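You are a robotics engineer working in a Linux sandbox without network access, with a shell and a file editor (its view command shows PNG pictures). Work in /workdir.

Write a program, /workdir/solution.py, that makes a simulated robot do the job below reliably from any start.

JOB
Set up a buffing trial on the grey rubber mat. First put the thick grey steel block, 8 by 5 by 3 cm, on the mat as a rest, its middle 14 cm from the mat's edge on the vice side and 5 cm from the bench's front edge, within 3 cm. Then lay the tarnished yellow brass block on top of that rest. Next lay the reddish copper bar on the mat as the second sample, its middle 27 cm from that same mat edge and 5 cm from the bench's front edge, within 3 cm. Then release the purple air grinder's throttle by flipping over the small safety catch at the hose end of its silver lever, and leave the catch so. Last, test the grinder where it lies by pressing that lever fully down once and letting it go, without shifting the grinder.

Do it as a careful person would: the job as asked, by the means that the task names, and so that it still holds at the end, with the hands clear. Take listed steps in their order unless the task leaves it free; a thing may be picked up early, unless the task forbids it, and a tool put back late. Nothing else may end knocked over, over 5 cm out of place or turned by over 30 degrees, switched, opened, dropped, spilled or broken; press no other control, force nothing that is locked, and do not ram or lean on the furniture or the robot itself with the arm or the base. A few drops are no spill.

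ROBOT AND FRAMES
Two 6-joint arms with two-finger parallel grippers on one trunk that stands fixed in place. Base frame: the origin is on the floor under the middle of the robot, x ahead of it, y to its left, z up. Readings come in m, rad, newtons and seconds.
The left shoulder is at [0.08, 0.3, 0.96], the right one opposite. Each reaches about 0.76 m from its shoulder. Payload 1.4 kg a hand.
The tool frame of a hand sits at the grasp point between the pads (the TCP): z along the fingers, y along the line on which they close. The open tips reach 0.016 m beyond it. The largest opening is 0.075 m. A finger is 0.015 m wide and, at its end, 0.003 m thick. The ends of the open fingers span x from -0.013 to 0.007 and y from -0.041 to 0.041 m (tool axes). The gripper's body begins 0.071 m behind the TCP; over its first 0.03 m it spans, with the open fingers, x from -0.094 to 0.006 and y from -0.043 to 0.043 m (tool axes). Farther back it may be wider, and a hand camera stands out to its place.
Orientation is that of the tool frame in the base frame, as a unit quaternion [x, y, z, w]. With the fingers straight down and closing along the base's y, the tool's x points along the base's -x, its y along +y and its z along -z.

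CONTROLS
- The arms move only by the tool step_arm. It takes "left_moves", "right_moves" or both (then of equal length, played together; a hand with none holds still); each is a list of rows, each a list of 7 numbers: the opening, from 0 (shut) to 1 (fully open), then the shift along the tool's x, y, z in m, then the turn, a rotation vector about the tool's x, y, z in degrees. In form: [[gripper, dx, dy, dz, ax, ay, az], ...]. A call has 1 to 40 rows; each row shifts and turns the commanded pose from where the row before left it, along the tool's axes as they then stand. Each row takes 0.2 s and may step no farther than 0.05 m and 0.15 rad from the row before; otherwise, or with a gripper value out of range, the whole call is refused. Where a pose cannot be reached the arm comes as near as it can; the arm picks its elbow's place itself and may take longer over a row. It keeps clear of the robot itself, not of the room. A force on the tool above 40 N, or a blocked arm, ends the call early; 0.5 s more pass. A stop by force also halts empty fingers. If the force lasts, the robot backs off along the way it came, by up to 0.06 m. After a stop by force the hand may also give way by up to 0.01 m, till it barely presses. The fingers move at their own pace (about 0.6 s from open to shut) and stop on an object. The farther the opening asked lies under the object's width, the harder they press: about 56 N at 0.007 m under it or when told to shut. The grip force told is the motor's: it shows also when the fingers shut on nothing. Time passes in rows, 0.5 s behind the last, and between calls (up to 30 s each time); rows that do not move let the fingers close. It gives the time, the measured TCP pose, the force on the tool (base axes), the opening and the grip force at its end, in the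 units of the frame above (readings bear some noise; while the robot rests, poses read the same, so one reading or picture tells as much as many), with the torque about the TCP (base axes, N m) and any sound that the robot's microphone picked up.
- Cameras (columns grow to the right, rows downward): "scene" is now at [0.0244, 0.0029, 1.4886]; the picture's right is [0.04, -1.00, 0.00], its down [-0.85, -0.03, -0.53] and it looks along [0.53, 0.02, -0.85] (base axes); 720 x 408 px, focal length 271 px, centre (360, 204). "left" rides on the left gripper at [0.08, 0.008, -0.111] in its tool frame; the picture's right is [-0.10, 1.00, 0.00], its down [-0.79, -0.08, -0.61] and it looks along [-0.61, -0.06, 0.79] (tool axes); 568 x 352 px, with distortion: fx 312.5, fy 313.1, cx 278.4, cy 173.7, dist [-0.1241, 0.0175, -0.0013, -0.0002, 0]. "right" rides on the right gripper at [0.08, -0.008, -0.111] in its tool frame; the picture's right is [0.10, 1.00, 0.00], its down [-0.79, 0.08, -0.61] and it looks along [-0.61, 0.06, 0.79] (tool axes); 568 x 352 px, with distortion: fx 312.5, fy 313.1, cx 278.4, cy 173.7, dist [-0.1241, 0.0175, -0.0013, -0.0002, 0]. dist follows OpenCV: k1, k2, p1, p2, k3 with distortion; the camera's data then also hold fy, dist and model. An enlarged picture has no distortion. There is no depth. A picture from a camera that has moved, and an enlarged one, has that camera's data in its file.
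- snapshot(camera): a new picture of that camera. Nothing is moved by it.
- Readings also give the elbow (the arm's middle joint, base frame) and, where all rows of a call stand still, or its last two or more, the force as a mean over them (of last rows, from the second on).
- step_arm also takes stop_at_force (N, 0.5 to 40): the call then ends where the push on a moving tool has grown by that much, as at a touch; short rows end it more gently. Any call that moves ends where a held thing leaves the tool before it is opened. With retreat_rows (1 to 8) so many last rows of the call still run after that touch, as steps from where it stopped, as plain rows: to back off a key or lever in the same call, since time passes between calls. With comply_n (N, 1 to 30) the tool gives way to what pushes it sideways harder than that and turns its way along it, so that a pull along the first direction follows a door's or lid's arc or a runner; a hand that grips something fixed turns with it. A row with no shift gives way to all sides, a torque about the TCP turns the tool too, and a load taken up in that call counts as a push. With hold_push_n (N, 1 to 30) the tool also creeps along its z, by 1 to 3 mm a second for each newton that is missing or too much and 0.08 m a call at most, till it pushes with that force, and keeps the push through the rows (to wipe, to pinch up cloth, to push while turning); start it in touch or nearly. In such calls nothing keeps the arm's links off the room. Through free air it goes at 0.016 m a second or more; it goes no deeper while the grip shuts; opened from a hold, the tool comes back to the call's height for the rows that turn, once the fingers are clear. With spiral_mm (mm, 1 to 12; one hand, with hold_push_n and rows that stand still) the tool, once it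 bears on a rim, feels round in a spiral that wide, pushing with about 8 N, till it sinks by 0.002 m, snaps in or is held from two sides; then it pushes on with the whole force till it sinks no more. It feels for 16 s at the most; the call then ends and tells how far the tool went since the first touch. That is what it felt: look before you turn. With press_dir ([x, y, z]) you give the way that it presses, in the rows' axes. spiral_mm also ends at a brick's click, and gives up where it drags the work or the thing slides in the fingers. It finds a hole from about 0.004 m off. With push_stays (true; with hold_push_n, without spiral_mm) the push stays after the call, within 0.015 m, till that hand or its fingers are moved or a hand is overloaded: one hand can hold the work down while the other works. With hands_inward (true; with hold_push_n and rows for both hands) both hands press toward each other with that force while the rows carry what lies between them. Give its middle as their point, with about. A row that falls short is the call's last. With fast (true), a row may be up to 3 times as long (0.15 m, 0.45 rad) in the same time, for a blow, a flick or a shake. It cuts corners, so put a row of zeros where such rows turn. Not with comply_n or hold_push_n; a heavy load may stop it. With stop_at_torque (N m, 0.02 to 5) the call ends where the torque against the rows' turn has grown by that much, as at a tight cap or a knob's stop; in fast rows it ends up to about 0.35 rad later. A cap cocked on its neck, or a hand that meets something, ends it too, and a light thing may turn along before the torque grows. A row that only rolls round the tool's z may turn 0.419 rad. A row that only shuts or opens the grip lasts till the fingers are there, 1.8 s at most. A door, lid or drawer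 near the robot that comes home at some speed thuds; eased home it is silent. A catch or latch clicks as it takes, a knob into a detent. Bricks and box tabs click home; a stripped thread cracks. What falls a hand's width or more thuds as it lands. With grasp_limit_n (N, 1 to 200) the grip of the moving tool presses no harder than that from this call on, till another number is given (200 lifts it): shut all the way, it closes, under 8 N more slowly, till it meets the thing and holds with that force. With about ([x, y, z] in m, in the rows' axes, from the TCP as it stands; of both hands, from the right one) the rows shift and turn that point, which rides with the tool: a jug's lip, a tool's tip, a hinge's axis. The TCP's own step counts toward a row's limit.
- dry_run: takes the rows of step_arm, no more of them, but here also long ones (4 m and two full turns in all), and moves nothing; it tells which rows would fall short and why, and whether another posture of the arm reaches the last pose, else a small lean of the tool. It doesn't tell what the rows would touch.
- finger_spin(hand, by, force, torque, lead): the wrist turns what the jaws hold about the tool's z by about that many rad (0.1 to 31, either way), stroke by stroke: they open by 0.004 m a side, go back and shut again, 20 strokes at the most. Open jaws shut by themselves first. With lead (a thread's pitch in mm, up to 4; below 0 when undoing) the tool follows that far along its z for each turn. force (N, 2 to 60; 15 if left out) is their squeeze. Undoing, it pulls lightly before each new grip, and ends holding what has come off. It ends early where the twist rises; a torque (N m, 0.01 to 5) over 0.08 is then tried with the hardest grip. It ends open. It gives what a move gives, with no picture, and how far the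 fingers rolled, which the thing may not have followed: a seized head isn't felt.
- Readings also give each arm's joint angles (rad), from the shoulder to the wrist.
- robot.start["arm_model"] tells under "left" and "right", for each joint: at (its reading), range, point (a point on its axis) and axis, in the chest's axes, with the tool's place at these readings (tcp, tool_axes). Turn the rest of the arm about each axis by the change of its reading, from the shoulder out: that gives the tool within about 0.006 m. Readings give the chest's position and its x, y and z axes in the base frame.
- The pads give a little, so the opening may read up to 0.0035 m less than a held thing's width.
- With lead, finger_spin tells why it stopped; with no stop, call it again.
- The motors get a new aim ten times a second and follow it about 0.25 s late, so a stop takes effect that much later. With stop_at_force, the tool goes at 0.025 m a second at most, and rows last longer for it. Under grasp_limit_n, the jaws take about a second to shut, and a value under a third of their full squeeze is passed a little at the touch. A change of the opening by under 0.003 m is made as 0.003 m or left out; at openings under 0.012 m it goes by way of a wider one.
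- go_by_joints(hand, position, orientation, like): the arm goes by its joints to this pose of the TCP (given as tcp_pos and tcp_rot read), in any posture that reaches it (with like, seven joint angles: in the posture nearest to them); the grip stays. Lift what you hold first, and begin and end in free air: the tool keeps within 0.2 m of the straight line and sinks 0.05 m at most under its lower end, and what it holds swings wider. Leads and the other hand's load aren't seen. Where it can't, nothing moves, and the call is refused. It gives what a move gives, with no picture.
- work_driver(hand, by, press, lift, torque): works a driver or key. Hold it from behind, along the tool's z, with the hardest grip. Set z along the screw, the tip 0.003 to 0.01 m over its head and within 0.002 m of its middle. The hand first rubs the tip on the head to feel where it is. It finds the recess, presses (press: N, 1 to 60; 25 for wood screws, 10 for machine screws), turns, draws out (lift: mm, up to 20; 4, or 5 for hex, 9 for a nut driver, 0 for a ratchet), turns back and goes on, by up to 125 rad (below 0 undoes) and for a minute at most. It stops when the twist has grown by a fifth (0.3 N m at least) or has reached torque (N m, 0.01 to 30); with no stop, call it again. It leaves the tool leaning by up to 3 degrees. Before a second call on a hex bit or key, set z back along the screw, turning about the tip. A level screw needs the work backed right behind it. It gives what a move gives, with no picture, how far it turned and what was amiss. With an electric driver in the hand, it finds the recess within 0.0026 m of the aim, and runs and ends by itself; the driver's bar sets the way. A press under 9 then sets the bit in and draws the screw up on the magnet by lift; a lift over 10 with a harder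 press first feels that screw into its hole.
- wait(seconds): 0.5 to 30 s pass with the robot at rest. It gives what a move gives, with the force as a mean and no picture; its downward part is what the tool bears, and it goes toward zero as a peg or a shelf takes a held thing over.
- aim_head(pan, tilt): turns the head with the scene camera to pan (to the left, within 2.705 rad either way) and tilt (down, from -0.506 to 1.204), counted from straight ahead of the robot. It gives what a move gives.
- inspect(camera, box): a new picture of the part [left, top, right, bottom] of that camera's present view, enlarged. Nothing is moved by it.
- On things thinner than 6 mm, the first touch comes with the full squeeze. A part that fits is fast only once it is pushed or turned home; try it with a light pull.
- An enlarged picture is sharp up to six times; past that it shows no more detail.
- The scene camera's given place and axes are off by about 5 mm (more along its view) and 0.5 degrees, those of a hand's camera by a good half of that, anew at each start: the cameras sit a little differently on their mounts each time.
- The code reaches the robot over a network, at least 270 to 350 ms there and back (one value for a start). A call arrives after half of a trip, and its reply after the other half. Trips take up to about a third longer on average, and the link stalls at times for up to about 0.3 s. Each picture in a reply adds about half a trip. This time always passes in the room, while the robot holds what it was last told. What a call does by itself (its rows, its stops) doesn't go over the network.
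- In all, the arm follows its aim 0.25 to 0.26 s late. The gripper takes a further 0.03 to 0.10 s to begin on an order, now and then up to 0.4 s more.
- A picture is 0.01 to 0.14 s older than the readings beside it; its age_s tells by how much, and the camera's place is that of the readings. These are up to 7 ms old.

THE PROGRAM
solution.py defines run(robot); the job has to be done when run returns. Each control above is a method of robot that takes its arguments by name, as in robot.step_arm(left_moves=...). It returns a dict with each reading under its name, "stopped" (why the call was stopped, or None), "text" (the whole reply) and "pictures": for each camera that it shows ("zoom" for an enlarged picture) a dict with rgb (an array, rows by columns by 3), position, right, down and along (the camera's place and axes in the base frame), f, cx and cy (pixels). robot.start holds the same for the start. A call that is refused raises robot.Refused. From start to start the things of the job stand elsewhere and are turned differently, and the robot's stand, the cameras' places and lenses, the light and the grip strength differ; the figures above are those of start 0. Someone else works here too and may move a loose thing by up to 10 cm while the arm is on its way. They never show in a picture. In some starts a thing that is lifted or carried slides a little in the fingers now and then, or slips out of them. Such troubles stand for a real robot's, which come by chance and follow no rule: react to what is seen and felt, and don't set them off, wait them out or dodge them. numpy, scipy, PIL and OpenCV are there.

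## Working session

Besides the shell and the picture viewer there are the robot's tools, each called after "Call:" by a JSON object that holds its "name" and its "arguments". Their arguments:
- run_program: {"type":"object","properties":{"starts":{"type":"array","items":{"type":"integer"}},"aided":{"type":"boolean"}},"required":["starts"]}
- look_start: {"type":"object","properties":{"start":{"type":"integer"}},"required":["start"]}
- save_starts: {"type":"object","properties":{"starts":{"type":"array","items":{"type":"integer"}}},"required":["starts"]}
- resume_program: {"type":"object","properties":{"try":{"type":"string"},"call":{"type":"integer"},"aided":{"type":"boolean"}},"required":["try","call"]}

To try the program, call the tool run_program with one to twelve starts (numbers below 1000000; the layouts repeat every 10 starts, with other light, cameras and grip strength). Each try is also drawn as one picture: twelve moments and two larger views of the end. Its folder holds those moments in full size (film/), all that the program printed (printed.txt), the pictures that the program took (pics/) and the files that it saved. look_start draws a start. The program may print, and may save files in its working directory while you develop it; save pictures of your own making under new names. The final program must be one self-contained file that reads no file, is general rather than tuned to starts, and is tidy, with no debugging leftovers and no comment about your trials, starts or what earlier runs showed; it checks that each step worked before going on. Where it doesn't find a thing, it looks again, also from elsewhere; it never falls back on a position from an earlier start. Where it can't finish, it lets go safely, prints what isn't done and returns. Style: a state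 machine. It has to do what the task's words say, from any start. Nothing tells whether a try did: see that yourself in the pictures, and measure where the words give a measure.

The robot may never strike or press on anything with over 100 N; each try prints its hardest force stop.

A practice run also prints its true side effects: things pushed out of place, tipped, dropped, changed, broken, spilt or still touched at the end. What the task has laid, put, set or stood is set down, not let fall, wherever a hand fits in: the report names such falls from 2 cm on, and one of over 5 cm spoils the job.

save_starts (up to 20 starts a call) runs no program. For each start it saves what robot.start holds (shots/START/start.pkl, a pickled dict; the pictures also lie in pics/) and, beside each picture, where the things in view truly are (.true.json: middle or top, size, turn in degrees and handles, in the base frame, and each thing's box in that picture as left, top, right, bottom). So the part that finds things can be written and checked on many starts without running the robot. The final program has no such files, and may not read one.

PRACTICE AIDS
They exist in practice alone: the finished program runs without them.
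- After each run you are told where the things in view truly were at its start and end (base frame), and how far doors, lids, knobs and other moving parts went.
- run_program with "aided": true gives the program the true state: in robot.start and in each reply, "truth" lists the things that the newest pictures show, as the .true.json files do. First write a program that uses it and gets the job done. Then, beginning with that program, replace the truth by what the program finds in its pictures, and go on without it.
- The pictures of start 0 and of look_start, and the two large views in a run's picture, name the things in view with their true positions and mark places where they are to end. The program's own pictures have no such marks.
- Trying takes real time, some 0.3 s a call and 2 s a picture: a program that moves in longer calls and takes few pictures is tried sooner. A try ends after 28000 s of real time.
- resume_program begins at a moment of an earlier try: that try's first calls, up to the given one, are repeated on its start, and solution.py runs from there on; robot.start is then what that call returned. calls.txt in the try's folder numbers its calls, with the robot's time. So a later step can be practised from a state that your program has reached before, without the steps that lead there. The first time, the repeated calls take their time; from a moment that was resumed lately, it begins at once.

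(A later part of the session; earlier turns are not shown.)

```bash
cd /workdir; wc -l src/*.py; cat src/a_head.py src/b_view.py src/c_find.py
```

```text
  116 src/a_head.py
  152 src/b_view.py
  318 src/c_find.py
  164 src/d_body.py
  158 src/e_arm.py
  197 src/f_bench.py
  135 src/g_sight.py
  227 src/h_plan.py
   91 src/i_tool.py
  272 src/j_job.py
 1830 total
"""Sets up a buffing trial: steel rest, brass block, copper bar, safety catch, throttle test.

The head camera finds the things on the bench. Before each contact, the hand's own camera is
matched to them, which tells how far the hand truly is from its readings.
"""
import itertools
import re
from dataclasses import dataclass, field, replace

import cv2
import numpy as np
from scipy import ndimage
from scipy.optimize import least_squares
from scipy.sparse.csgraph import dijkstra
from scipy.spatial.transform import Rotation

BENCH_Z = 0.88
MAT_Z = BENCH_Z + 0.008
UP = np.array([0.0, 0.0, 1.0])
SIZES = {"steel": (0.08, 0.05, 0.03), "brass": (0.06, 0.03, 0.02), "copper": (0.09, 0.025, 0.016)}
DENSITIES = {"steel": 7850, "brass": 8500, "copper": 8900}


# ---------------------------------------------------------------- geometry

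def turn(vector):
    """Rotation matrix of a rotation vector (rad); a stack of vectors gives a stack."""
    return Rotation.from_rotvec(vector).as_matrix()


def turn_vector(matrix):
    return Rotation.from_matrix(matrix).as_rotvec()


def yawed(angle):
    return turn(np.multiply.outer(angle, UP))


def unit(vector):
    return vector / np.linalg.norm(vector, axis=-1, keepdims=True)


def wrap(angle, period=2 * np.pi):
    return (angle + period / 2) % period - period / 2


@dataclass
class Pose:
    """A place and its axes (the columns of R)."""
    p: np.ndarray
    R: np.ndarray

    def __matmul__(self, other):
        return Pose(self.p + self.R @ other.p, self.R @ other.R)

    def inverse(self):
        return Pose(-self.R.T @ self.p, self.R.T)

    def to_world(self, points):
        return np.asarray(points) @ self.R.T + self.p

    def to_local(self, points):
        return (np.asarray(points) - self.p) @ self.R

    def moved(self, shift):
        return Pose(self.p + shift, self.R)

    def nudged(self, step, about):
        """Shifted by step[:3] and turned by step[3:] about a point, in the world's axes."""
        spin = cv2.Rodrigues(np.asarray(step[3:], float))[0]
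        return Pose(about + spin @ (self.p - about) + step[:3], spin @ self.R)

    @property
    def yaw(self):
        return np.arctan2(self.R[1, 0], self.R[0, 0])


@dataclass
class Box:
    pose: Pose
    size: np.ndarray

    SIGNS = np.array(list(itertools.product((-1, 1), repeat=3)))

    @property
    def top(self):
        return self.pose.p[2] + self.size[2] / 2

    @property
    def bottom(self):
        return self.pose.p[2] - self.size[2] / 2

    def corners(self):
        return self.pose.to_world(self.SIGNS * self.size / 2)

    def distance(self, points):
        over = np.abs(self.pose.to_local(points)) - self.size / 2
        return np.linalg.norm(np.maximum(over, 0), axis=-1) + np.minimum(over.max(axis=-1), 0)

    def edges(self, eye):
        """The edges seen from eye, and for each how far it can be trusted."""
        half = self.size / 2
        local_eye = self.pose.to_local(eye)
        found, weights = [], []
        for along in range(3):
            a, b = (along + 1) % 3, (along + 2) % 3
            for sa, sb in itertools.product((-1, 1), repeat=2):
                facing = int(sa * local_eye[a] > half[a]) + int(sb * local_eye[b] > half[b])
                if facing:
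                    ends = np.zeros((2, 3))
                    ends[:, along] = -0.88 * half[along], 0.88 * half[along]
                    ends[:, a], ends[:, b] = sa * (half[a] - 0.0004), sb * (half[b] - 0.0004)
                    found.append(self.pose.to_world(ends))
                    weights.append(1.0 if facing == 1 else 0.35)
        return np.array(found), np.array(weights)


# ---------------------------------------------------------------- pictures

class View:
    """A picture without distortion and the place of its camera."""

    def __init__(self, picture):
        self.rgb = np.asarray(picture["rgb"])
        self.f = picture["f"]
        self.centre = np.array([picture["cx"], picture["cy"]]) - 0.5
        axes = np.column_stack([picture[key] for key in ("right", "down", "along")])
        self.pose = Pose(np.array(picture["position"], float), Rotation.from_matrix(axes).as_matrix())
        self.shape = np.array(self.rgb.shape[1::-1])
        self.hidden = np.zeros(self.rgb.shape[:2], np.float32)
        logs = np.log(cv2.GaussianBlur(self.rgb.astype(np.float32), (0, 0), 0.9) + 12)
        red, green, blue = np.moveaxis(logs, 2, 0)
        self.tones = np.dstack([(red + 2 * green + blue) / 4, red - green, green - blue])
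        weighted = without_ribs(self.tones) * np.float32([1, 2.5, 2])
        self.slopes = cv2.Sobel(weighted, -1, 1, 0) / 8, cv2.Sobel(weighted, -1, 0, 1) / 8

    def project(self, points, pose=None):
        local = (pose or self.pose).to_local(points)
        return self.centre + self.f * local[..., :2] / np.maximum(local[..., 2:], 1e-3)

    def rays(self, pixels):
        flat = (np.asarray(pixels, float) - self.centre) / self.f
        return np.concatenate([flat, np.ones(flat.shape[:-1] + (1,))], axis=-1) @ self.pose.R.T

    def on_level(self, pixels, z):
        rays = self.rays(pixels)
        return self.pose.p + rays * (z - self.pose.p[2]) / rays[..., 2:]

    def shows(self, pixels, border=2):
        inside = ((pixels > border) & (pixels < self.shape - 1 - border)).all(axis=-1)
        return inside & (sample(self.hidden, pixels) < 0.5)

    def hide(self, points, grow=3):
        """Marks the outline of a convex body as telling nothing about what lies behind."""
        hull = cv2.convexHull(np.clip(self.project(points), -5000, 5000).astype(np.int32))
        cv2.fillConvexPoly(self.hidden, hull, 1.0)
        if grow:
            cv2.polylines(self.hidden, [hull], True, 1.0, 2 * grow)

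    def slope_across(self, pixels, normals):
        return sum(sample(self.slopes[k], pixels) * normals[..., k, None] for k in range(2))


def without_ribs(tones):
    """The tones with the purple sleeve painted over evenly, since its ribs look all alike."""
    purple = ((tones[..., 1] > 0.09) & (tones[..., 2] < -0.12)).astype(np.uint8)
    count, labels, stats, _ = cv2.connectedComponentsWithStats(cv2.dilate(purple, np.ones((7, 7), np.uint8)))
    if count < 2:
        return tones
    sleeve = (labels == 1 + stats[1:, cv2.CC_STAT_AREA].argmax()) & (purple > 0)
    if sleeve.sum() < 150:
        return tones
    gap = 2 * int(np.sqrt(sleeve.sum()) / 10) + 3
    cover = cv2.morphologyEx(sleeve.astype(np.float32), cv2.MORPH_CLOSE, cv2.getStructuringElement(cv2.MORPH_ELLIPSE, (gap, gap)))
    cover = cv2.GaussianBlur(cv2.erode(cover, np.ones((3, 3), np.uint8)), (0, 0), 0.9)[..., None]
    return tones * (1 - cover) + np.median(tones[sleeve], axis=0) * cover


def sample(image, pixels):
    """The image's values at any array of pixel places."""
    flat = np.asarray(pixels, np.float32).reshape(-1, 2)
    count = len(flat)
    grid = np.resize(flat, (-(-count // 1024), 1024, 2)) if count > 1024 else flat[None]
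    values = cv2.remap(image, grid, None, cv2.INTER_LINEAR, borderMode=cv2.BORDER_REPLICATE)
    return values.reshape((-1,) + image.shape[2:])[:count].reshape(np.shape(pixels)[:-1] + image.shape[2:])


def firmness(slope):
    """0 for no edge, near 1 for a clear one."""
    strength = (slope ** 2).sum(axis=-1)
    return strength / (strength + 0.03 ** 2)


def trace_edge(view, ends, reach):
    """Seeks the straight edge near a line of pixels: two points on it, as shares of the line and
    pixels, its normal and its firmness; None if too little of the line is in view."""
    length = np.linalg.norm(ends[1] - ends[0])
    if not 5 < length < 5000:
        return None
    shares = np.linspace(0, 1, int(np.clip(length / 2, 8, 60)))
    normal = (ends[1] - ends[0])[::-1] * (-1, 1) / length
    points = ends[0] + shares[:, None] * (ends[1] - ends[0])
    seen = view.shows(points)
    if seen.sum() < 6:
        return None
    shares, points = shares[seen], points[seen]
    offsets = np.arange(-2 * reach, 2 * reach + 1) / 2
    slopes = view.slope_across(points[:, None] + offsets[:, None] * normal, normal)
    first, last = np.meshgrid(*[np.arange(len(offsets))] * 2, indexing="ij")
    blend = (shares - shares[0]) / (shares[-1] - shares[0])
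    index = np.rint(first[..., None] * (1 - blend) + last[..., None] * blend).astype(int)
    along = slopes[np.arange(len(points)), index]
    parts = np.stack([part.mean(axis=2) for part in np.array_split(along, 3, axis=2)], axis=2)
    size = np.sqrt(np.linalg.norm(parts, axis=-1)).mean(axis=-1)
    size *= 1 - 0.15 * (offsets[first] ** 2 + offsets[last] ** 2) / reach ** 2
    size[np.abs(offsets[first] - offsets[last]) > 1 + 0.15 * length * (shares[-1] - shares[0])] = 0
    i, j = np.unravel_index(size.argmax(), size.shape)
    found = np.array([points[0] + offsets[i] * normal, points[-1] + offsets[j] * normal])
    cover = min(1.0, length * (shares[-1] - shares[0]) / 40)
    return shares[[0, -1]], found, normal, firmness(parts[i, j]).mean() * np.sqrt(cover)


def fit_edges(view, lines, weights, camera_at, spread, start, reaches):
    """Finds the parameters for which the camera pose camera_at(parameters) lays the 3D lines on
    the picture's edges; spread is how far each may be expected to lie from zero."""
    state = np.array(start, float)
    for reach in reaches:
        pose = camera_at(state)
        points, pixels, normals, trust = [], [], [], []
        for line, weight in zip(lines, weights):
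            traced = trace_edge(view, view.project(line, pose), reach)
            if traced:
                shares, found, normal, firm = traced
                depth = pose.to_local(line)[:, 2]
                shares = shares / depth[1] / (shares / depth[1] + (1 - shares) / depth[0])
                points += list(line[0] + shares[:, None] * (line[1] - line[0]))
                pixels += list(found)
                normals += [normal] * 2
                trust += [weight * firm] * 2
        if not points:
            break
        points, pixels, normals, trust = map(np.array, (points, pixels, normals, trust))
        soft = max(0.8, reach / 3)

        def misses(scaled):
            off = ((view.project(points, camera_at(scaled * spread)) - pixels) * normals).sum(axis=1)
            off = np.sign(off) * soft * np.sqrt(np.log1p((off / soft) ** 2))
            return np.r_[off * trust / 0.6, scaled]

        state = least_squares(misses, state / spread, method="lm", max_nfev=120).x * spread
    return state


def edge_support(view, lines, weights, pose=None):
    """How firmly the picture shows these lines (0 to 1), and which share of them is in view."""
    firm = seen = whole = 0.0
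    for ends, weight in zip(view.project(lines, pose), weights):
        length = np.linalg.norm(ends[1] - ends[0])
        points = np.linspace(ends[0], ends[1], 12)
        normal = (ends[1] - ends[0])[::-1] * (-1, 1) / max(length, 1e-6)
        slopes = view.slope_across(points + np.array([-1, 0, 1])[:, None, None] * normal, normal)
        shown = view.shows(points).reshape(3, 4).all(axis=1)
        best = firmness(slopes.reshape(3, 3, 4, 3).mean(axis=2)).max(axis=0)
        firm += weight * length * (best * shown).mean()
        seen += weight * length * shown.mean()
        whole += weight * length
    return firm / max(seen, 1e-6), seen / max(whole, 1e-6)


# ---------------------------------------------------------------- finding things

# Colours as (red over green, green over blue) in log steps from the mat's grey, and their spread.
COLOURS = {"steel": ((0.035, 0.02), (0.04, 0.05)), "brass": ((0.25, 0.66), (0.10, 0.20)),
           "copper": ((0.42, 0.34), (0.16, 0.11)), "purple": ((0.36, -0.24), (0.17, 0.12)),
           "blue": ((-0.28, -0.52), (0.13, 0.18))}
USUAL_GREY = np.array([-0.05, -0.04])

# The grinder's frame: on its axis amid the purple sleeve, x toward the disc, z up.
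AXIS_Z = MAT_Z + 0.021
# Pairs of (x, radius): hose, ferrule, coupler, housing, sleeve, nose; and where the colour changes.
GRINDER_FLANKS = (((-0.185, 0.006), (-0.159, 0.006)), ((-0.154, 0.008), (-0.138, 0.008)),
                  ((-0.112, 0.0113), (-0.094, 0.0113)), ((-0.066, 0.0197), (-0.046, 0.0197)),
                  ((-0.04, 0.02), (0.0, 0.02)), ((0.0, 0.02), (0.04, 0.02)), ((0.057, 0.0197), (0.074, 0.0135)))
GRINDER_RINGS = ((-0.156, 0.007), (-0.0435, 0.0197), (0.0435, 0.02))
# Pairs of (x, z) along the top of the released lever.
LEVER_TOP = ((0.027, 0.0429), (-0.003, 0.0395), (-0.034, 0.036), (-0.044, 0.029))
LEVER_PIVOT = np.array([-0.073, 0.0, 0.024])
LEVER_TRAVEL = np.radians(10)
CATCH_PIVOT = np.array([-0.061, 0.0, 0.027])
CATCH_LOCKED, CATCH_FLIPPED = np.radians([-14, 51])  # its lean toward the disc


def likeness(tones, name, grey):
    mean, spread = COLOURS[name]
    return np.exp(-0.5 * (((tones[..., 1:] - grey - mean) / spread) ** 2).sum(axis=-1))


def flat_pose(x, y, z, yaw):
    return Pose(np.array([x, y, z], float), yawed(yaw))


def level_grid(frame, xs, ys):
    return frame.to_world(np.stack(np.meshgrid(xs, ys, [0.0], indexing="ij"), axis=-1)[:, :, 0])


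def span_box(frame, xs, ys, zs):
    """The box between these bounds of a frame."""
    bounds = np.array([xs, ys, zs], float)
    return Box(frame.moved(frame.R @ bounds.mean(axis=1)), bounds[:, 1] - bounds[:, 0])


def split(lines, weights, longest=0.05):
    """Cuts lines into pieces no longer than this."""
    parts, shares = [], []
    for (a, b), weight in zip(lines, weights):
        points = np.linspace(a, b, 2 + int(np.linalg.norm(b - a) / longest))
        parts += list(zip(points, points[1:]))
        shares += [weight] * (len(points) - 1)
    return np.array(parts).reshape(-1, 2, 3), np.array(shares)


def fit_flat(view, pose, outline, reaches, spread=(0.01, 0.01, 1e-5, 0.15)):
    """Shifts and turns a thing on its level until its outline lies on the picture's edges."""
    for stage in (reaches[:1], reaches[1:]):
        def moved(state):
            return pose.nudged(np.r_[state[:3], 0, 0, state[3]], pose.p)
        seen_from = pose.inverse() @ view.pose
        lines, weights = outline(seen_from.p)
        pose = moved(fit_edges(view, lines, weights, lambda state: moved(state).inverse() @ view.pose,
                               np.array(spread), np.zeros(4), stage))
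    lines, weights = outline(pose.to_local(view.pose.p))
    return (pose, *edge_support(view, pose.to_world(lines), weights))


def find_mat_corner(view):
    """The mat's front corner on the vice side: wood beside grey, and a dark drop before both."""
    step, best = 0.004, (0.0, None)
    xs, ys = np.arange(0.2, 1.1, step), np.arange(-0.8, 0.8, step)
    for yaw in np.radians(np.arange(-30, 31, 1.5)):
        grid = level_grid(flat_pose(0, 0, MAT_Z, yaw), xs, ys)
        pixels = view.project(grid)
        tones, shown = sample(view.tones, pixels), view.shows(pixels)
        warmth, light = tones[..., 1] + tones[..., 2], tones[..., 0]
        side = np.clip(np.gradient(warmth, axis=1) / 0.125, -1, 1) * shown
        front = np.clip(ndimage.correlate1d(light, [-1, 0, 0, 1, 0], axis=0) / 0.6, -1, 1) * shown
        side = ndimage.uniform_filter1d(side, 70, axis=0, mode="constant", origin=-35)
        front = ndimage.uniform_filter1d(front, 120, axis=1, mode="constant", origin=20)
        score = np.minimum(side, front) + (side + front) / 2
        if score.max() > best[0]:
            best = score.max(), Pose(grid[np.unravel_index(score.argmax(), score.shape)], yawed(yaw))
    return best[1] if best[0] > 0.8 else None


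def mat_outline(eye):
    """The edges at the mat's corner, in its frame; the foot of a side counts where that is seen."""
    lines = [[(0.005, 0, 0), (0.3, 0, 0)], [(0, -0.005, 0), (0, -0.4, 0)]]
    if eye[1] > 0.25 * eye[2]:
        lines.append([(0.005, 0, BENCH_Z - MAT_Z), (0.3, 0, BENCH_Z - MAT_Z)])
    return split(np.array(lines), np.ones(len(lines)), 0.06)


def find_bench_frame(view, mat):
    """On the bench's front edge in line with the mat's side: x into the bench, y toward the vice."""
    bench = mat.moved((BENCH_Z - MAT_Z) * UP)
    ys, offsets = np.arange(0.005, 0.2, 0.002), np.arange(-0.04, 0.015, 0.0005)
    best = (0.0, None)
    for yaw in np.radians(np.arange(-4, 4.1, 0.25)):
        frame = Pose(bench.p, yawed(bench.yaw + yaw))
        light = sample(view.tones, view.project(level_grid(frame, offsets, ys)))[..., 0]
        rise = np.clip(light[6:] - light[:-6], -0.5, 0.5).mean(axis=1)
        if rise.max() > best[0]:
            best = rise.max(), frame.moved(frame.R[:, 0] * offsets[3 + rise.argmax()])
    return best[1] if best[0] > 0.1 else None


def resting_sizes(name):
    """A piece's sizes as it may rest: flat first, then on its side, then on its end."""
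    a, b, c = SIZES[name]
    return [np.array(size) for size in ((a, b, c), (a, c, b), (b, c, a))]


def top_candidates(view, name, size, level, centre, radius, grey, count=5):
    """The poses at which a top face of this size and colour shows best."""
    step = 0.0015
    ticks = np.arange(-radius - 0.05, radius + 0.05, step)
    cells = np.rint(size[:2] / step).astype(int)
    found = []
    for yaw in np.radians(np.arange(0, 90, 6)):
        frame = flat_pose(*centre[:2], level + size[2], yaw)
        grid = level_grid(frame, ticks, ticks)
        pixels = view.project(grid)
        tones = cv2.GaussianBlur(sample(view.tones, pixels), (0, 0), 0.8)
        colour = (likeness(tones, name, grey) * view.shows(pixels)).astype(np.float32)
        slopes = [np.gradient(tones * np.float32([1, 2.5, 2]), axis=axis) for axis in (0, 1)]
        for quarter, shape in enumerate((cells, cells[::-1])):
            sides = []
            for axis in (0, 1):
                window = np.ones(2, int)
                window[axis] = shape[1 - axis] // 3
                firm = firmness(cv2.blur(slopes[axis], tuple(window.tolist())) * 0.7)
                window[axis] = 2 * shape[1 - axis] // 3
                firm = ndimage.maximum_filter1d(cv2.blur(firm, tuple(window.tolist())), 3, axis=axis)
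                sides += [np.roll(firm, sign * (shape[axis] // 2), axis) for sign in (-1, 1)]
            inner = cv2.blur(colour, tuple((shape[::-1] - 3).tolist()))
            score = (np.mean(sides, axis=0) + np.sort(sides, axis=0)[1]) * (0.15 + inner)
            score *= np.hypot(ticks[:, None], ticks) < radius
            for _ in range(2):
                i, j = np.unravel_index(score.argmax(), score.shape)
                place = grid[i, j] - UP * size[2] / 2
                found.append((score[i, j], Pose(place, yawed(yaw + quarter * np.pi / 2))))
                score[max(i - 12, 0):i + 12, max(j - 12, 0):j + 12] = 0
    chosen = []
    for _, pose in sorted(found, key=lambda entry: -entry[0]):
        if all(np.linalg.norm(pose.p - other.p) > 0.008 or abs(wrap(pose.yaw - other.yaw, np.pi)) > 0.25
               for other in chosen):
            chosen.append(pose)
    return chosen[:count]


def colour_support(view, name, box, grey):
    """How much of the box's outline the piece's colour fills, and how much it spills around it."""
    hull = cv2.convexHull(view.project(box.corners()).astype(np.float32))[:, 0]
    rim = np.concatenate([np.linspace(a, b, 6, endpoint=False) for a, b in zip(hull, np.roll(hull, 1, 0))])
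    middle = view.project(box.pose.p)
    shares = []
    for scales in ((0.25, 0.5, 0.7, 0.85), (1.2, 1.35)):
        pixels = middle + np.array(scales)[:, None, None] * (rim - middle)
        shown = view.shows(pixels)
        shares.append((likeness(sample(view.tones, pixels), name, grey) * shown).sum() / max(shown.sum(), 1))
    return shares


def fit_piece(view, name, box, grey, reaches=(5, 3, 2), **options):
    """The box drawn onto the picture's edges, and how well it then fits (0 to 1)."""
    shape = Box(flat_pose(0, 0, 0, 0), box.size)
    pose, firm, seen = fit_flat(view, box.pose, shape.edges, reaches, **options)
    box = Box(pose, box.size)
    inside, around = colour_support(view, name, box, grey)
    spill = 0.0 if name == "steel" else around
    return box, firm * min(1.0, seen / 0.6) * min(1.0, 0.4 + 1.5 * inside) * (1 - 0.6 * spill)


def grinder_outline(eye):
    """Flanks and rings of the grinder as seen from eye, in its frame. The lever hides its top."""
    facing, distance = np.arctan2(eye[2], eye[1]), max(np.hypot(eye[1], eye[2]), 0.03)
    lines = []
    for (x0, r0), (x1, r1) in GRINDER_FLANKS:
        for angle in facing + np.array([-1, 1]) * np.arccos(r0 / distance):
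            if np.sin(angle) < 0.5 or not -0.08 < x0 < 0.03 or (np.sin(facing) < 0.55 and x0 > -0.05):
                lines.append([(x, r * np.cos(angle), r * np.sin(angle)) for x, r in ((x0, r0), (x1, r1))])
    for x, r in GRINDER_RINGS:
        angles = facing + np.linspace(-0.85, 0.85, 5 if r > 0.01 else 3) * np.arccos(r / distance)
        ring = np.column_stack([np.full(len(angles), x), r * np.cos(angles), r * np.sin(angles)])
        lines += [[a, b] for a, b in zip(ring, ring[1:]) if a[2] + b[2] < 0.036 or x > 0]
    return np.array(lines), np.ones(len(lines))


def lever_outline(eye):
    """The lever's two long edges as seen from eye, in the grinder's frame."""
    lines = []
    for y in (-0.0058, 0.0058):
        edge = [(x, y, z - 0.0022 * (eye[1] / y > 1)) for x, z in LEVER_TOP]
        lines += list(zip(edge, edge[1:]))
    return np.array(lines), np.ones(len(lines))


def rolled(grinder, angle):
    return Pose(grinder.p, yawed(grinder.yaw) @ turn((angle, 0, 0)))


def righted(grinder, share=1.0):
    """Where the grinder would lie if it rolled this share of the way until its lever is on top."""
    roll = np.arctan2(grinder.R[2, 1], grinder.R[2, 2])
    return rolled(grinder, (1 - share) * roll).moved(yawed(grinder.yaw)[:, 1] * (AXIS_Z - MAT_Z) * share * roll)


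def catch_frame(grinder, lean):
    """On the catch's hinge, with z along the catch."""
    return grinder @ Pose(CATCH_PIVOT, turn((0, lean, 0)))


def lever_frame(grinder, angle):
    """On the lever's top near its free end, with z square to it, when it is pressed by this angle."""
    spot = Pose(np.array([0.019, 0.0, 0.042]) - LEVER_PIVOT, turn((0, -0.11, 0)))
    return grinder @ Pose(LEVER_PIVOT, turn((0, angle, 0))) @ spot


def find_roll(view, grinder, grey):
    """The grinder turned about its axis until the lever's edges and its bare face fit the picture."""
    face = [(x, y, z) for x, z in np.linspace(LEVER_TOP[0], LEVER_TOP[2], 12) for y in (-0.004, 0, 0.004)]

    def score(angle):
        pose = rolled(grinder, angle)
        lines, _ = lever_outline(pose.to_local(view.pose.p))
        ends = view.project(pose.to_world(lines))
        normals = unit(ends[:, 1] - ends[:, 0])[:, ::-1] * (-1, 1)
        slopes = view.slope_across(np.linspace(ends[:, 0], ends[:, 1], 12), normals).mean(axis=0)
        purple = likeness(sample(view.tones, view.project(pose.to_world(face))), "purple", grey).mean()
        return np.sqrt(np.linalg.norm(slopes, axis=-1)).mean() * (1 - purple) * (1 - 0.2 * abs(angle))
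    angles = np.radians(np.arange(-50, 50, 0.25))
    return rolled(grinder, angles[ndimage.gaussian_filter1d([score(angle) for angle in angles], 3).argmax()])


def find_lean(view, grinder):
    """The catch's lean, from the edges of its two wire legs; None if they do not show."""
    legs = np.linspace([(0, -0.0045, 0.003), (0, 0.0045, 0.003)], [(0, -0.004, 0.021), (0, 0.004, 0.021)], 14)
    leans, shifts = np.radians(np.arange(-24, 62)), np.linspace(-0.003, 0.003, 13)
    widths = np.linspace(-0.0012, 0.0012, 5) * view.f / view.pose.to_local(grinder.p)[2]
    scores = []
    for lean in leans:
        pixels = view.project(catch_frame(grinder, lean).to_world(legs) + shifts[:, None, None, None] * grinder.R[:, 0])
        normals = unit(pixels[0, -1] - pixels[0, 0])[:, ::-1] * (-1, 1)
        slopes = [np.linalg.norm(view.slope_across(pixels + width * normals, normals), axis=-1) for width in widths]
        scores.append(np.sqrt(np.mean(slopes, axis=0)).mean(axis=(1, 2)) * (1 - 0.05 * (shifts / 0.003) ** 2))
    scores = ndimage.gaussian_filter(scores, 1).max(axis=1)
    return leans[scores.argmax()] if scores.max() > 0.21 else None


def find_sleeve(view, bench, grey):
    """The purple sleeve's rough pose; x points to the end without the red hose."""
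    xs, ys = np.arange(0.0, 0.45, 0.001), np.arange(-0.6, 0.3, 0.001)
    grid = level_grid(bench.moved((AXIS_Z - BENCH_Z) * UP), xs, ys)
    pixels = view.project(grid)
    tones = sample(view.tones, pixels)
    purple = (tones[..., 1] - grey[0] > 0.1) & (tones[..., 2] - grey[1] < -0.07) & view.shows(pixels)
    labels, count = ndimage.label(ndimage.binary_opening(ndimage.binary_closing(purple, iterations=4), iterations=4))
    if not count:
        return None
    points = grid[labels == 1 + np.argmax(np.bincount(labels.ravel())[1:])]
    if not 1500 < len(points) < 8000:
        return None
    axis = np.linalg.svd(points - points.mean(axis=0), full_matrices=False)[2][0]
    reds = []
    for sign in (1, -1):
        frame = Pose(points.mean(axis=0), yawed(np.arctan2(sign * axis[1], sign * axis[0])))
        behind = level_grid(frame, np.arange(-0.26, -0.15, 0.002), np.arange(-0.05, 0.05, 0.002))
        tones = sample(view.tones, view.project(behind))
        reds.append((((tones[..., 1] - grey[0] > 0.5) & (tones[..., 2] - grey[1] < 0.25)).mean(), sign, frame))
    return max(reds)[2]


def vice_boxes(vice):
    """The vice, in a frame on the bench under the middle of its base plate's front edge."""
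    return [span_box(vice, *bounds) for bounds in (
        ((0.0, 0.125), (-0.09, 0.09), (0.0, 0.021)),
        ((0.035, 0.07), (-0.083, 0.083), (0.0, 0.032)),
        ((0.0, 0.173), (-0.047, 0.047), (0.0, 0.116)),
        ((-0.066, 0.03), (-0.067, 0.067), (0.07, 0.154)),
        ((0.03, 0.075), (-0.06, 0.06), (0.07, 0.14)),
        ((-0.045, 0.005), (-0.025, 0.025), (0.1, 0.163)),
        ((-0.115, -0.04), (-0.066, 0.066), (-0.02, 0.135)),
        ((-0.15, -0.1), (-0.03, 0.09), (-0.05, 0.075)))]


def grinder_boxes(grinder):
    """Body, lever, catch, spindle, disc and the first stretch of the hose."""
    return [span_box(grinder, *bounds) for bounds in (
        ((-0.082, 0.078), (-0.02, 0.02), (-0.02, 0.02)),
        ((-0.077, 0.03), (-0.008, 0.008), (0.02, 0.043)),
        ((-0.07, -0.04), (-0.006, 0.006), (0.02, 0.052)),
        ((0.078, 0.12), (-0.01, 0.01), (-0.01, 0.01)),
        ((0.12, 0.14), (-0.026, 0.026), (-0.026, 0.026)),
        ((-0.33, -0.082), (-0.012, 0.012), (-0.02, 0.011)))]


def vice_outline(_):
    lines = [[(0.005, -0.104, 0.005), (0.18, -0.104, 0.005)], [(0.184, -0.1, 0.005), (0.184, -0.06, 0.005)],
             [(0.08, -0.0455, 0.114), (0.168, -0.0455, 0.114)], [(0.08, 0.0455, 0.114), (0.168, 0.0455, 0.114)],
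             [(0.171, -0.04, 0.114), (0.171, 0.04, 0.114)], [(-0.062, -0.06, 0.143), (-0.062, 0.06, 0.143)]]
    return np.array(lines), np.ones(len(lines))


def find_vice(view, bench, grey):
    """Slides the vice's outline along the bench's front edge to where its blue and its edges show."""
    lines, weights = vice_outline(None)
    paint = np.array([(x, y, z) for x, z in ((-0.085, 0.115), (-0.1, 0.09)) for y in np.linspace(-0.045, 0.045, 7)]
                     + [(x, -0.047, z) for x in (0.09, 0.12, 0.15) for z in (0.05, 0.07, 0.09)])
    best = (0.0, None)
    for x, y in itertools.product(np.arange(-0.012, 0.013, 0.003), np.arange(0.15, 0.7, 0.002)):
        vice = bench.moved(bench.R @ (x, y, 0))
        blue = likeness(sample(view.tones, view.project(vice.to_world(paint))), "blue", grey).mean()
        if blue > 0.15:
            firm, seen = edge_support(view, vice.to_world(lines), weights)
            best = max(best, (firm * seen * (0.5 + blue), vice), key=lambda entry: entry[0])
    return best[1] if best[0] > 0.3 else None
```

```bash
cd /workdir; cat src/d_body.py src/e_arm.py
```

```text
# ---------------------------------------------------------------- the robot's body

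FULL_OPENING = 0.075
TIP = np.array([0.005, 0.0, 0.013])  # the fingers' lowest corner, in the tool frame
# Slices through a finger: z, the x of its slanted edge, its thickness.
FINGER = np.array([[0.013, -0.004, 0.003], [0.002, -0.012, 0.005], [-0.012, -0.024, 0.007],
                   [-0.024, -0.037, 0.012], [-0.036, -0.052, 0.017], [-0.046, -0.070, 0.021],
                   [-0.054, -0.094, 0.024], [-0.071, -0.094, 0.024]])


def aimed(heading, tilt, lean=0.0):
    """Tool axes for fingers that point down, tilted forward along the heading, leaning sideways."""
    heading, tilt, lean = np.broadcast_arrays(heading, tilt, lean)
    angles = np.stack([heading, lean, np.pi - tilt], axis=-1)
    return Rotation.from_euler("ZXY", angles.reshape(-1, 3)).as_matrix().reshape(heading.shape + (3, 3))


def hand_balls(opening):
    """Balls (x, y, z, radius) that cover the hand, in the tool frame."""
    balls = []
    for z, far, thick in FINGER:
        for x in np.linspace(0.006, far, 2 + int((0.006 - far) / 0.016)):
            for side in (-1, 1):
                balls += [(x, side * (opening / 2 + out), z, 0.0) for out in (0.0, thick)]
    for x, y in itertools.product(np.linspace(-0.094, 0.006, 6), np.linspace(-0.044, 0.044, 5)):
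        balls += [(x, y, -0.072, 0.0), (x, y, -0.1, 0.0)]
    balls += [(-0.044, 0, z, 0.032) for z in (-0.12, -0.145)]
    balls += [(x, 0, -0.167, 0.04) for x in (-0.044, -0.09)]
    balls += [(x, 0, -0.128, 0.007) for x in (0.0, 0.02, 0.04, 0.06)]
    balls.append((0.083, 0, -0.128, 0.014))
    return np.array(balls)


def box_balls(box):
    """Points on a box's edges and faces, in the form of hand_balls."""
    steps = [np.linspace(-s / 2, s / 2, 2 + int(s / 0.018)) for s in box.size]
    points = box.pose.to_world(list(itertools.product(*steps)))
    return np.column_stack([points, np.zeros(len(points))])


class Linkage:
    """Closed-form postures of one arm."""

    STIFFNESS = np.array([80, 80, 80, 10, 10, 10])  # N m per rad
    FRICTION = np.array([4, 0, 9, 8, 6, 4.5]) / 1000  # how far a turning joint trails, in rad
    FRICTION_BY_REACH = np.array([0, 0.024, 0, 0, 0, 0])

    def __init__(self, model, chest):
        points, axes = np.array(model["point"]) + chest, np.array(model["axis"])
        self.limits = np.array(model["range"])[[1, 3, 4, 5, 6]]
        self.base = np.array([*points[0, :2], points[1, 2]])
        self.offset = np.linalg.norm(points[1] - self.base)
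        self.upper, self.fore = np.linalg.norm(np.diff(points[2:5], axis=0), axis=1)
        along = np.linalg.lstsq(np.column_stack([axes[5], -axes[6]]), points[6] - points[5], rcond=None)[0]
        wrist = points[5] + along[0] * axes[5]
        self.link = np.linalg.norm(wrist - points[4])
        self.wrist = np.array(model["tool_axes"]) @ (wrist - model["tcp"] - chest)
        bend = np.arccos(unit(points[3] - points[2]) @ unit(points[4] - points[3]))
        self.crook = model["at"][3] - bend
        self.drag = 0.9  # the share of the friction that commands allow for

    def posture(self, p, R):
        """For stacks of tool poses: the spare reach (m, below 0 out of reach), then the angles,
        places and axes of the joints from the shoulder to the roll."""
        wrist = p + R @ self.wrist
        out = unit((wrist - self.base) * (1, 1, 0))
        across = np.cross(UP, out)
        fingers = R[..., 2]
        aside = (fingers * across).sum(axis=-1)
        flat = unit(fingers - aside[..., None] * across)
        joint = wrist - self.link * flat
        radial = ((joint - self.base) * out).sum(axis=-1) - self.offset
        rise = joint[..., 2] - self.base[2]
        span = np.hypot(radial, rise)
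        cosine = (span ** 2 - self.upper ** 2 - self.fore ** 2) / (2 * self.upper * self.fore)
        bend = np.arccos(np.clip(cosine, -1, 1))
        shoulder = np.arctan2(radial, rise) - np.arctan2(self.fore * np.sin(bend),
                                                         self.upper + self.fore * np.cos(bend))
        pitch = np.arctan2((flat * out).sum(axis=-1), flat[..., 2]) % (2 * np.pi)
        level = np.cross(across, flat)
        roll = np.arctan2((R[..., 1] * level).sum(axis=-1), (R[..., 0] * level).sum(axis=-1))
        angles = np.stack([shoulder, bend + self.crook, pitch - shoulder - bend - self.crook,
                           np.pi / 2 + np.arcsin(aside), roll], axis=-1)
        room = np.minimum(angles - self.limits[:, 0], self.limits[:, 1] - angles).min(axis=-1)
        spare = np.minimum.reduce([self.upper + self.fore - span, 0.15 * room, radial - 0.135])
        root = self.base + self.offset * out
        elbow = root + self.upper * (np.sin(shoulder)[..., None] * out + np.cos(shoulder)[..., None] * UP)
        return spare, angles, (root, elbow, joint, wrist, wrist), (across, across, across, level, fingers)

    def joints(self, pose):
        """The places and axes of all six joints, and the tool's shift and turn for a turn of each."""
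        _, _, places, axes = self.posture(pose.p, pose.R)
        places, axes = np.array((self.base, *places)), np.array((UP, *axes))
        return places, axes, np.hstack([np.cross(axes, pose.p - places), axes])

    def sliding(self, before, a, b):
        """Which way each joint has last turned (-1 to 1), after a move from a to b."""
        move = np.r_[b.p - a.p, turn_vector(b.R @ a.R.T)]
        return np.clip(before + np.linalg.lstsq(self.joints(b)[2].T, move, rcond=1e-3)[0] / 0.003, -1, 1)

    def braced(self, pose, push, sliding=0.0):
        """The command under which the springy joints reach the pose and there exert this force (N)."""
        places, axes, motions = self.joints(pose)
        gives = motions[:, :3] @ push / self.STIFFNESS
        friction = self.FRICTION + self.FRICTION_BY_REACH * abs(motions[1, 2]) + 0.07 * np.abs(gives) * (push[2] > 0)
        for place, axis, angle in reversed(list(zip(places, axes, gives + self.drag * sliding * friction))):
            pose = pose.nudged(np.r_[0, 0, 0, axis * angle], place)
        return pose

    def solve(self, p, R):
        """The spare reach, and the middles of balls that cover the forearm."""
        spare, _, (_, elbow, joint, _, _), _ = self.posture(p, R)
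        return spare, np.stack([joint + share * (elbow - joint) for share in (0, 0.2, 0.4, 0.6)], axis=-2)


def clearance(boxes, p, R, balls, forearm=None, doubt=0.0):
    """For stacks of tool poses, the least gap between the balls and the boxes. A doubt about the
    tool's orientation (rad) takes off more of it the farther a ball is from the fingertips."""
    points = p[:, None] + balls[:, :3] @ R.transpose(0, 2, 1)
    radii = balls[:, 3] + doubt * np.linalg.norm(balls[:, :3], axis=1)
    if forearm is not None:
        points = np.concatenate([points, forearm], axis=1)
        radii = np.r_[radii, [0.045] * forearm.shape[1]]
    gap = np.full(len(p), 0.06)
    for box in boxes:
        near = np.flatnonzero(box.distance(p) < 0.4)
        if len(near):
            gap[near] = np.minimum(gap[near], (box.distance(points[near]) - radii).min(axis=1))
    return gap


def between(a, b, step=0.012, swing=0.07):
    """Evenly spaced poses from a (left out) to b, as stacks of places and axes."""
    spin = turn_vector(b.R @ a.R.T)
    count = int(np.ceil(max(np.linalg.norm(b.p - a.p) / step, np.linalg.norm(spin) / swing, 1)))
    shares = np.arange(1, count + 1)[:, None] / count
    return a.p + shares * (b.p - a.p), turn(shares * spin) @ a.R


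def cheapest_route(nodes, costs, passable):
    """The cheapest way from nodes[0] to nodes[1], straightened; legs are tested once they are wanted."""
    costs, tested = costs.copy(), set()
    for _ in range(120):
        total, before = dijkstra(costs, indices=0, return_predecessors=True)
        if not np.isfinite(total[1]):
            return None
        order = [1]
        while order[0] != 0:
            order.insert(0, before[order[0]])
        legs = set(zip(order, order[1:]))
        blocked = {(a, b) for a, b in legs - tested if not passable(nodes[a], nodes[b])}
        tested |= legs - blocked
        for a, b in blocked:
            costs[a, b] = np.inf
        if not blocked:
            ahead, route = [nodes[k] for k in order], []
            while len(ahead) > 1:
                reach = next(k for k in range(len(ahead) - 1, 0, -1) if k == 1 or passable(ahead[0], ahead[k]))
                ahead = ahead[reach:]
                route.append(ahead[0])
            return route
    return None


# ---------------------------------------------------------------- moving an arm

class Setback(Exception):
    """A step did not go as planned; the state machine looks again and retries."""


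class Arm:
    """One arm. Its methods take true poses; `error` is how far these lie from the readings.
    `aim` is the reading asked for, `command` the same with allowances for friction and for `push`."""

    FLEX = 0.055  # the share of the arm's give that its readings miss

    def __init__(self, robot, side):
        self.robot, self.side = robot, side
        self.linkage = Linkage(robot.start["arm_model"][side], np.array(robot.start["chest position"]))
        self.error, self.mount = np.zeros(6), np.zeros(3)
        self.matched = False
        self.take(robot.start)
        self.opening = self.width
        self.resume()

    def resume(self):
        """Goes on from where the arm was halted."""
        self.aim = self.command = self.reading
        self.push, self.sliding = np.zeros(3), np.zeros(6)

    def take(self, reply):
        def of(key):
            return np.array(reply[f"{self.side}_{key}"], float)
        self.reading = Pose(of("tcp_pos"), Rotation.from_quat(of("tcp_rot")).as_matrix())
        self.width = float(of("width"))
        self.clicked = any(line.startswith("heard") and "click" in line for line in reply.get("text", "").splitlines())

    @property
    def pose(self):
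        pose = self.linkage.braced(self.reading, -self.FLEX * self.push)
        return pose.nudged(self.error, pose.p)

    @property
    def tip(self):
        return self.pose.to_world(TIP)

    def as_read(self, p, R):
        return p - self.error[:3], turn(-self.error[3:]) @ R

    def solve(self, p, R):
        return self.linkage.solve(*self.as_read(p, R))

    def rows(self, aims, pushes):
        """The rows for these aims and pushes, each with the state that it leaves the arm in.
        The allowance for friction is changed over gradually, lest the arm jump."""
        last, former, turning, sliding = self.command, self.aim, self.sliding, self.sliding
        waiting = list(zip(aims, pushes))
        while waiting or np.abs(turning - sliding).max() > 0.01:
            aim, push = waiting.pop(0) if waiting else (former, pushes[-1])
            turning, former = self.linkage.sliding(turning, former, aim), aim
            sliding = sliding + np.clip(turning - sliding, -0.5, 0.5)
            for command in map(Pose, *between(last, self.linkage.braced(aim, push * (1 + self.FLEX), sliding), 0.045, 0.14)):
                step, last = last.inverse() @ command, command
                row = [self.opening / FULL_OPENING, *step.p.tolist(), *np.degrees(turn_vector(step.R)).tolist()]
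                yield row, (command, aim, push, sliding)

    def play(self, aims, pushes=None, **options):
        """Goes through these aims, exerting one push (N) at each or else the present one."""
        steps = list(self.rows(aims, [self.push] * len(aims) if pushes is None else pushes))
        for first in range(0, len(steps), 40):
            rows, states = zip(*steps[first:first + 40])
            try:
                reply = self.robot.step_arm(**{f"{self.side}_moves": list(rows)}, **options)
            except self.robot.Refused as refusal:
                raise Setback(f"a move was refused: {refusal}") from refusal
            self.take(reply)
            if reply["stopped"]:
                self.resume()
                raise Setback(f"the {self.side} arm was {reply['stopped']}")
            short = re.search(r"out of reach.*?row (\d+)", reply["text"])
            played = int(short[1]) if short else len(rows)
            self.command, self.aim, self.push, self.sliding = states[played - 1]
            if played < len(rows) and np.linalg.norm(self.aim.p - aims[-1].p) > 0.01:
                raise Setback(f"the {self.side} arm cannot reach that far")

    def follow(self, route, step=0.025):
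        """Moves through true poses, easing in and out of each leg."""
        aims, last = [], self.aim
        for pose in route:
            goal = Pose(*self.as_read(pose.p, pose.R))
            spin = turn_vector(goal.R @ last.R.T)
            size = max(np.linalg.norm(goal.p - last.p) / step, np.linalg.norm(spin) / min(0.12, 5 * step))
            paces = np.ones(max(1, int(np.ceil(size + 0.8 * (size > 1)))))
            paces[[0, -1]] = 0.6 if len(paces) > 2 else 1
            for share in np.cumsum(paces) / paces.sum():
                aims.append(Pose(last.p + share * (goal.p - last.p), turn(share * spin) @ last.R))
            last = goal
        self.play(aims)

    def aims_toward(self, goal, gain, step):
        lack = np.r_[goal.p - self.pose.p, turn_vector(goal.R @ self.pose.R.T)]
        return list(map(Pose, *between(self.aim, self.aim.nudged(gain * lack, self.aim.p), step, 0.04)))

    def close_in(self, goal, gain=1.0, step=0.005, **options):
        """Moves on by what the readings still lack of the goal, which works off the joints' lag.
        An overshoot shows that the allowance for friction is too large."""
        lack = goal.p - self.pose.p
        self.play(self.aims_toward(goal, gain, step), **options)
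        size = np.linalg.norm(lack)
        if size < 0.012 and (self.pose.p - goal.p) @ lack > 0.002 * size:
            self.linkage.drag = max(0.4, 0.8 * self.linkage.drag)

    def settle(self, goal, within=0.0015, tries=3):
        for _ in range(tries):
            miss = np.linalg.norm(goal.p - self.pose.p)
            if miss > 0.03:
                raise Setback(f"the {self.side} hand does not get where it is sent")
            if miss > within:
                self.close_in(goal, 0.8)

    def approach(self, contact, back=(0.03, 0.008)):
        """Goes in along the fingers, feeling for anything in the way."""
        for distance in back:
            self.close_in(contact.moved(-distance * contact.R[:, 2]), stop_at_force=25)
        self.close_in(contact, stop_at_force=25)
        self.settle(contact, tries=2)

    def lift(self, level, height, weight):
        """Takes up a load's weight and raises it, all in one call: a call that ends with much
        push on a load that still touches counts as blocked."""
        count = 3 + int(weight / 0.7)
        rising = between(self.aim, Pose(*self.as_read(level.p + 0.004 * UP, level.R)), 1, 0.012)
        aims = list(map(Pose, *rising))
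        aims += [aims[-1]] * (count - len(aims))
        pushes = list(np.linspace(self.push, weight * UP, len(aims) + 1)[1:])
        aims += [aims[-1].moved(z * UP) for z in np.linspace(0, height - 0.004, 7)[1:]]
        self.play(aims, pushes + [weight * UP] * 6)

    def relax(self, aims=()):
        """Goes through these aims, then lets the push die away; so a load comes to rest softly."""
        shares = 1 - np.linspace(0, 1, 3 + int(np.linalg.norm(self.push) / 0.8))[1:] ** 1.5
        self.play([*aims] + [aims[-1] if aims else self.aim] * len(shares),
                  np.outer(np.r_[np.ones(len(aims)), shares], self.push))

    def set_opening(self, opening):
        self.opening = float(np.clip(opening, 0, FULL_OPENING))
        self.play([self.aim])

    def parked(self, swing=1.0):
        """A pose drawn back from the bench and swung outward, out of the head camera's way."""
        heading = swing * np.radians(55) * np.sign(self.linkage.base[1])
        place = self.linkage.base + yawed(heading) @ (0.21 + 0.02 * swing, 0, 0.10)
        return Pose(place, aimed(heading, np.radians(20))).nudged(self.error, place)

    def withdraw(self):
        """The first move, before anything is known: straight back from the bench, up, then aside."""
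        self.set_opening(0.03)
        ahead = self.parked(0.0)
        back = Pose(np.array([ahead.p[0], *self.pose.p[1:]]), self.pose.R)
        self.follow([back, Pose(np.array([*back.p[:2], ahead.p[2]]), ahead.R), self.parked(0.5), self.parked()])
```

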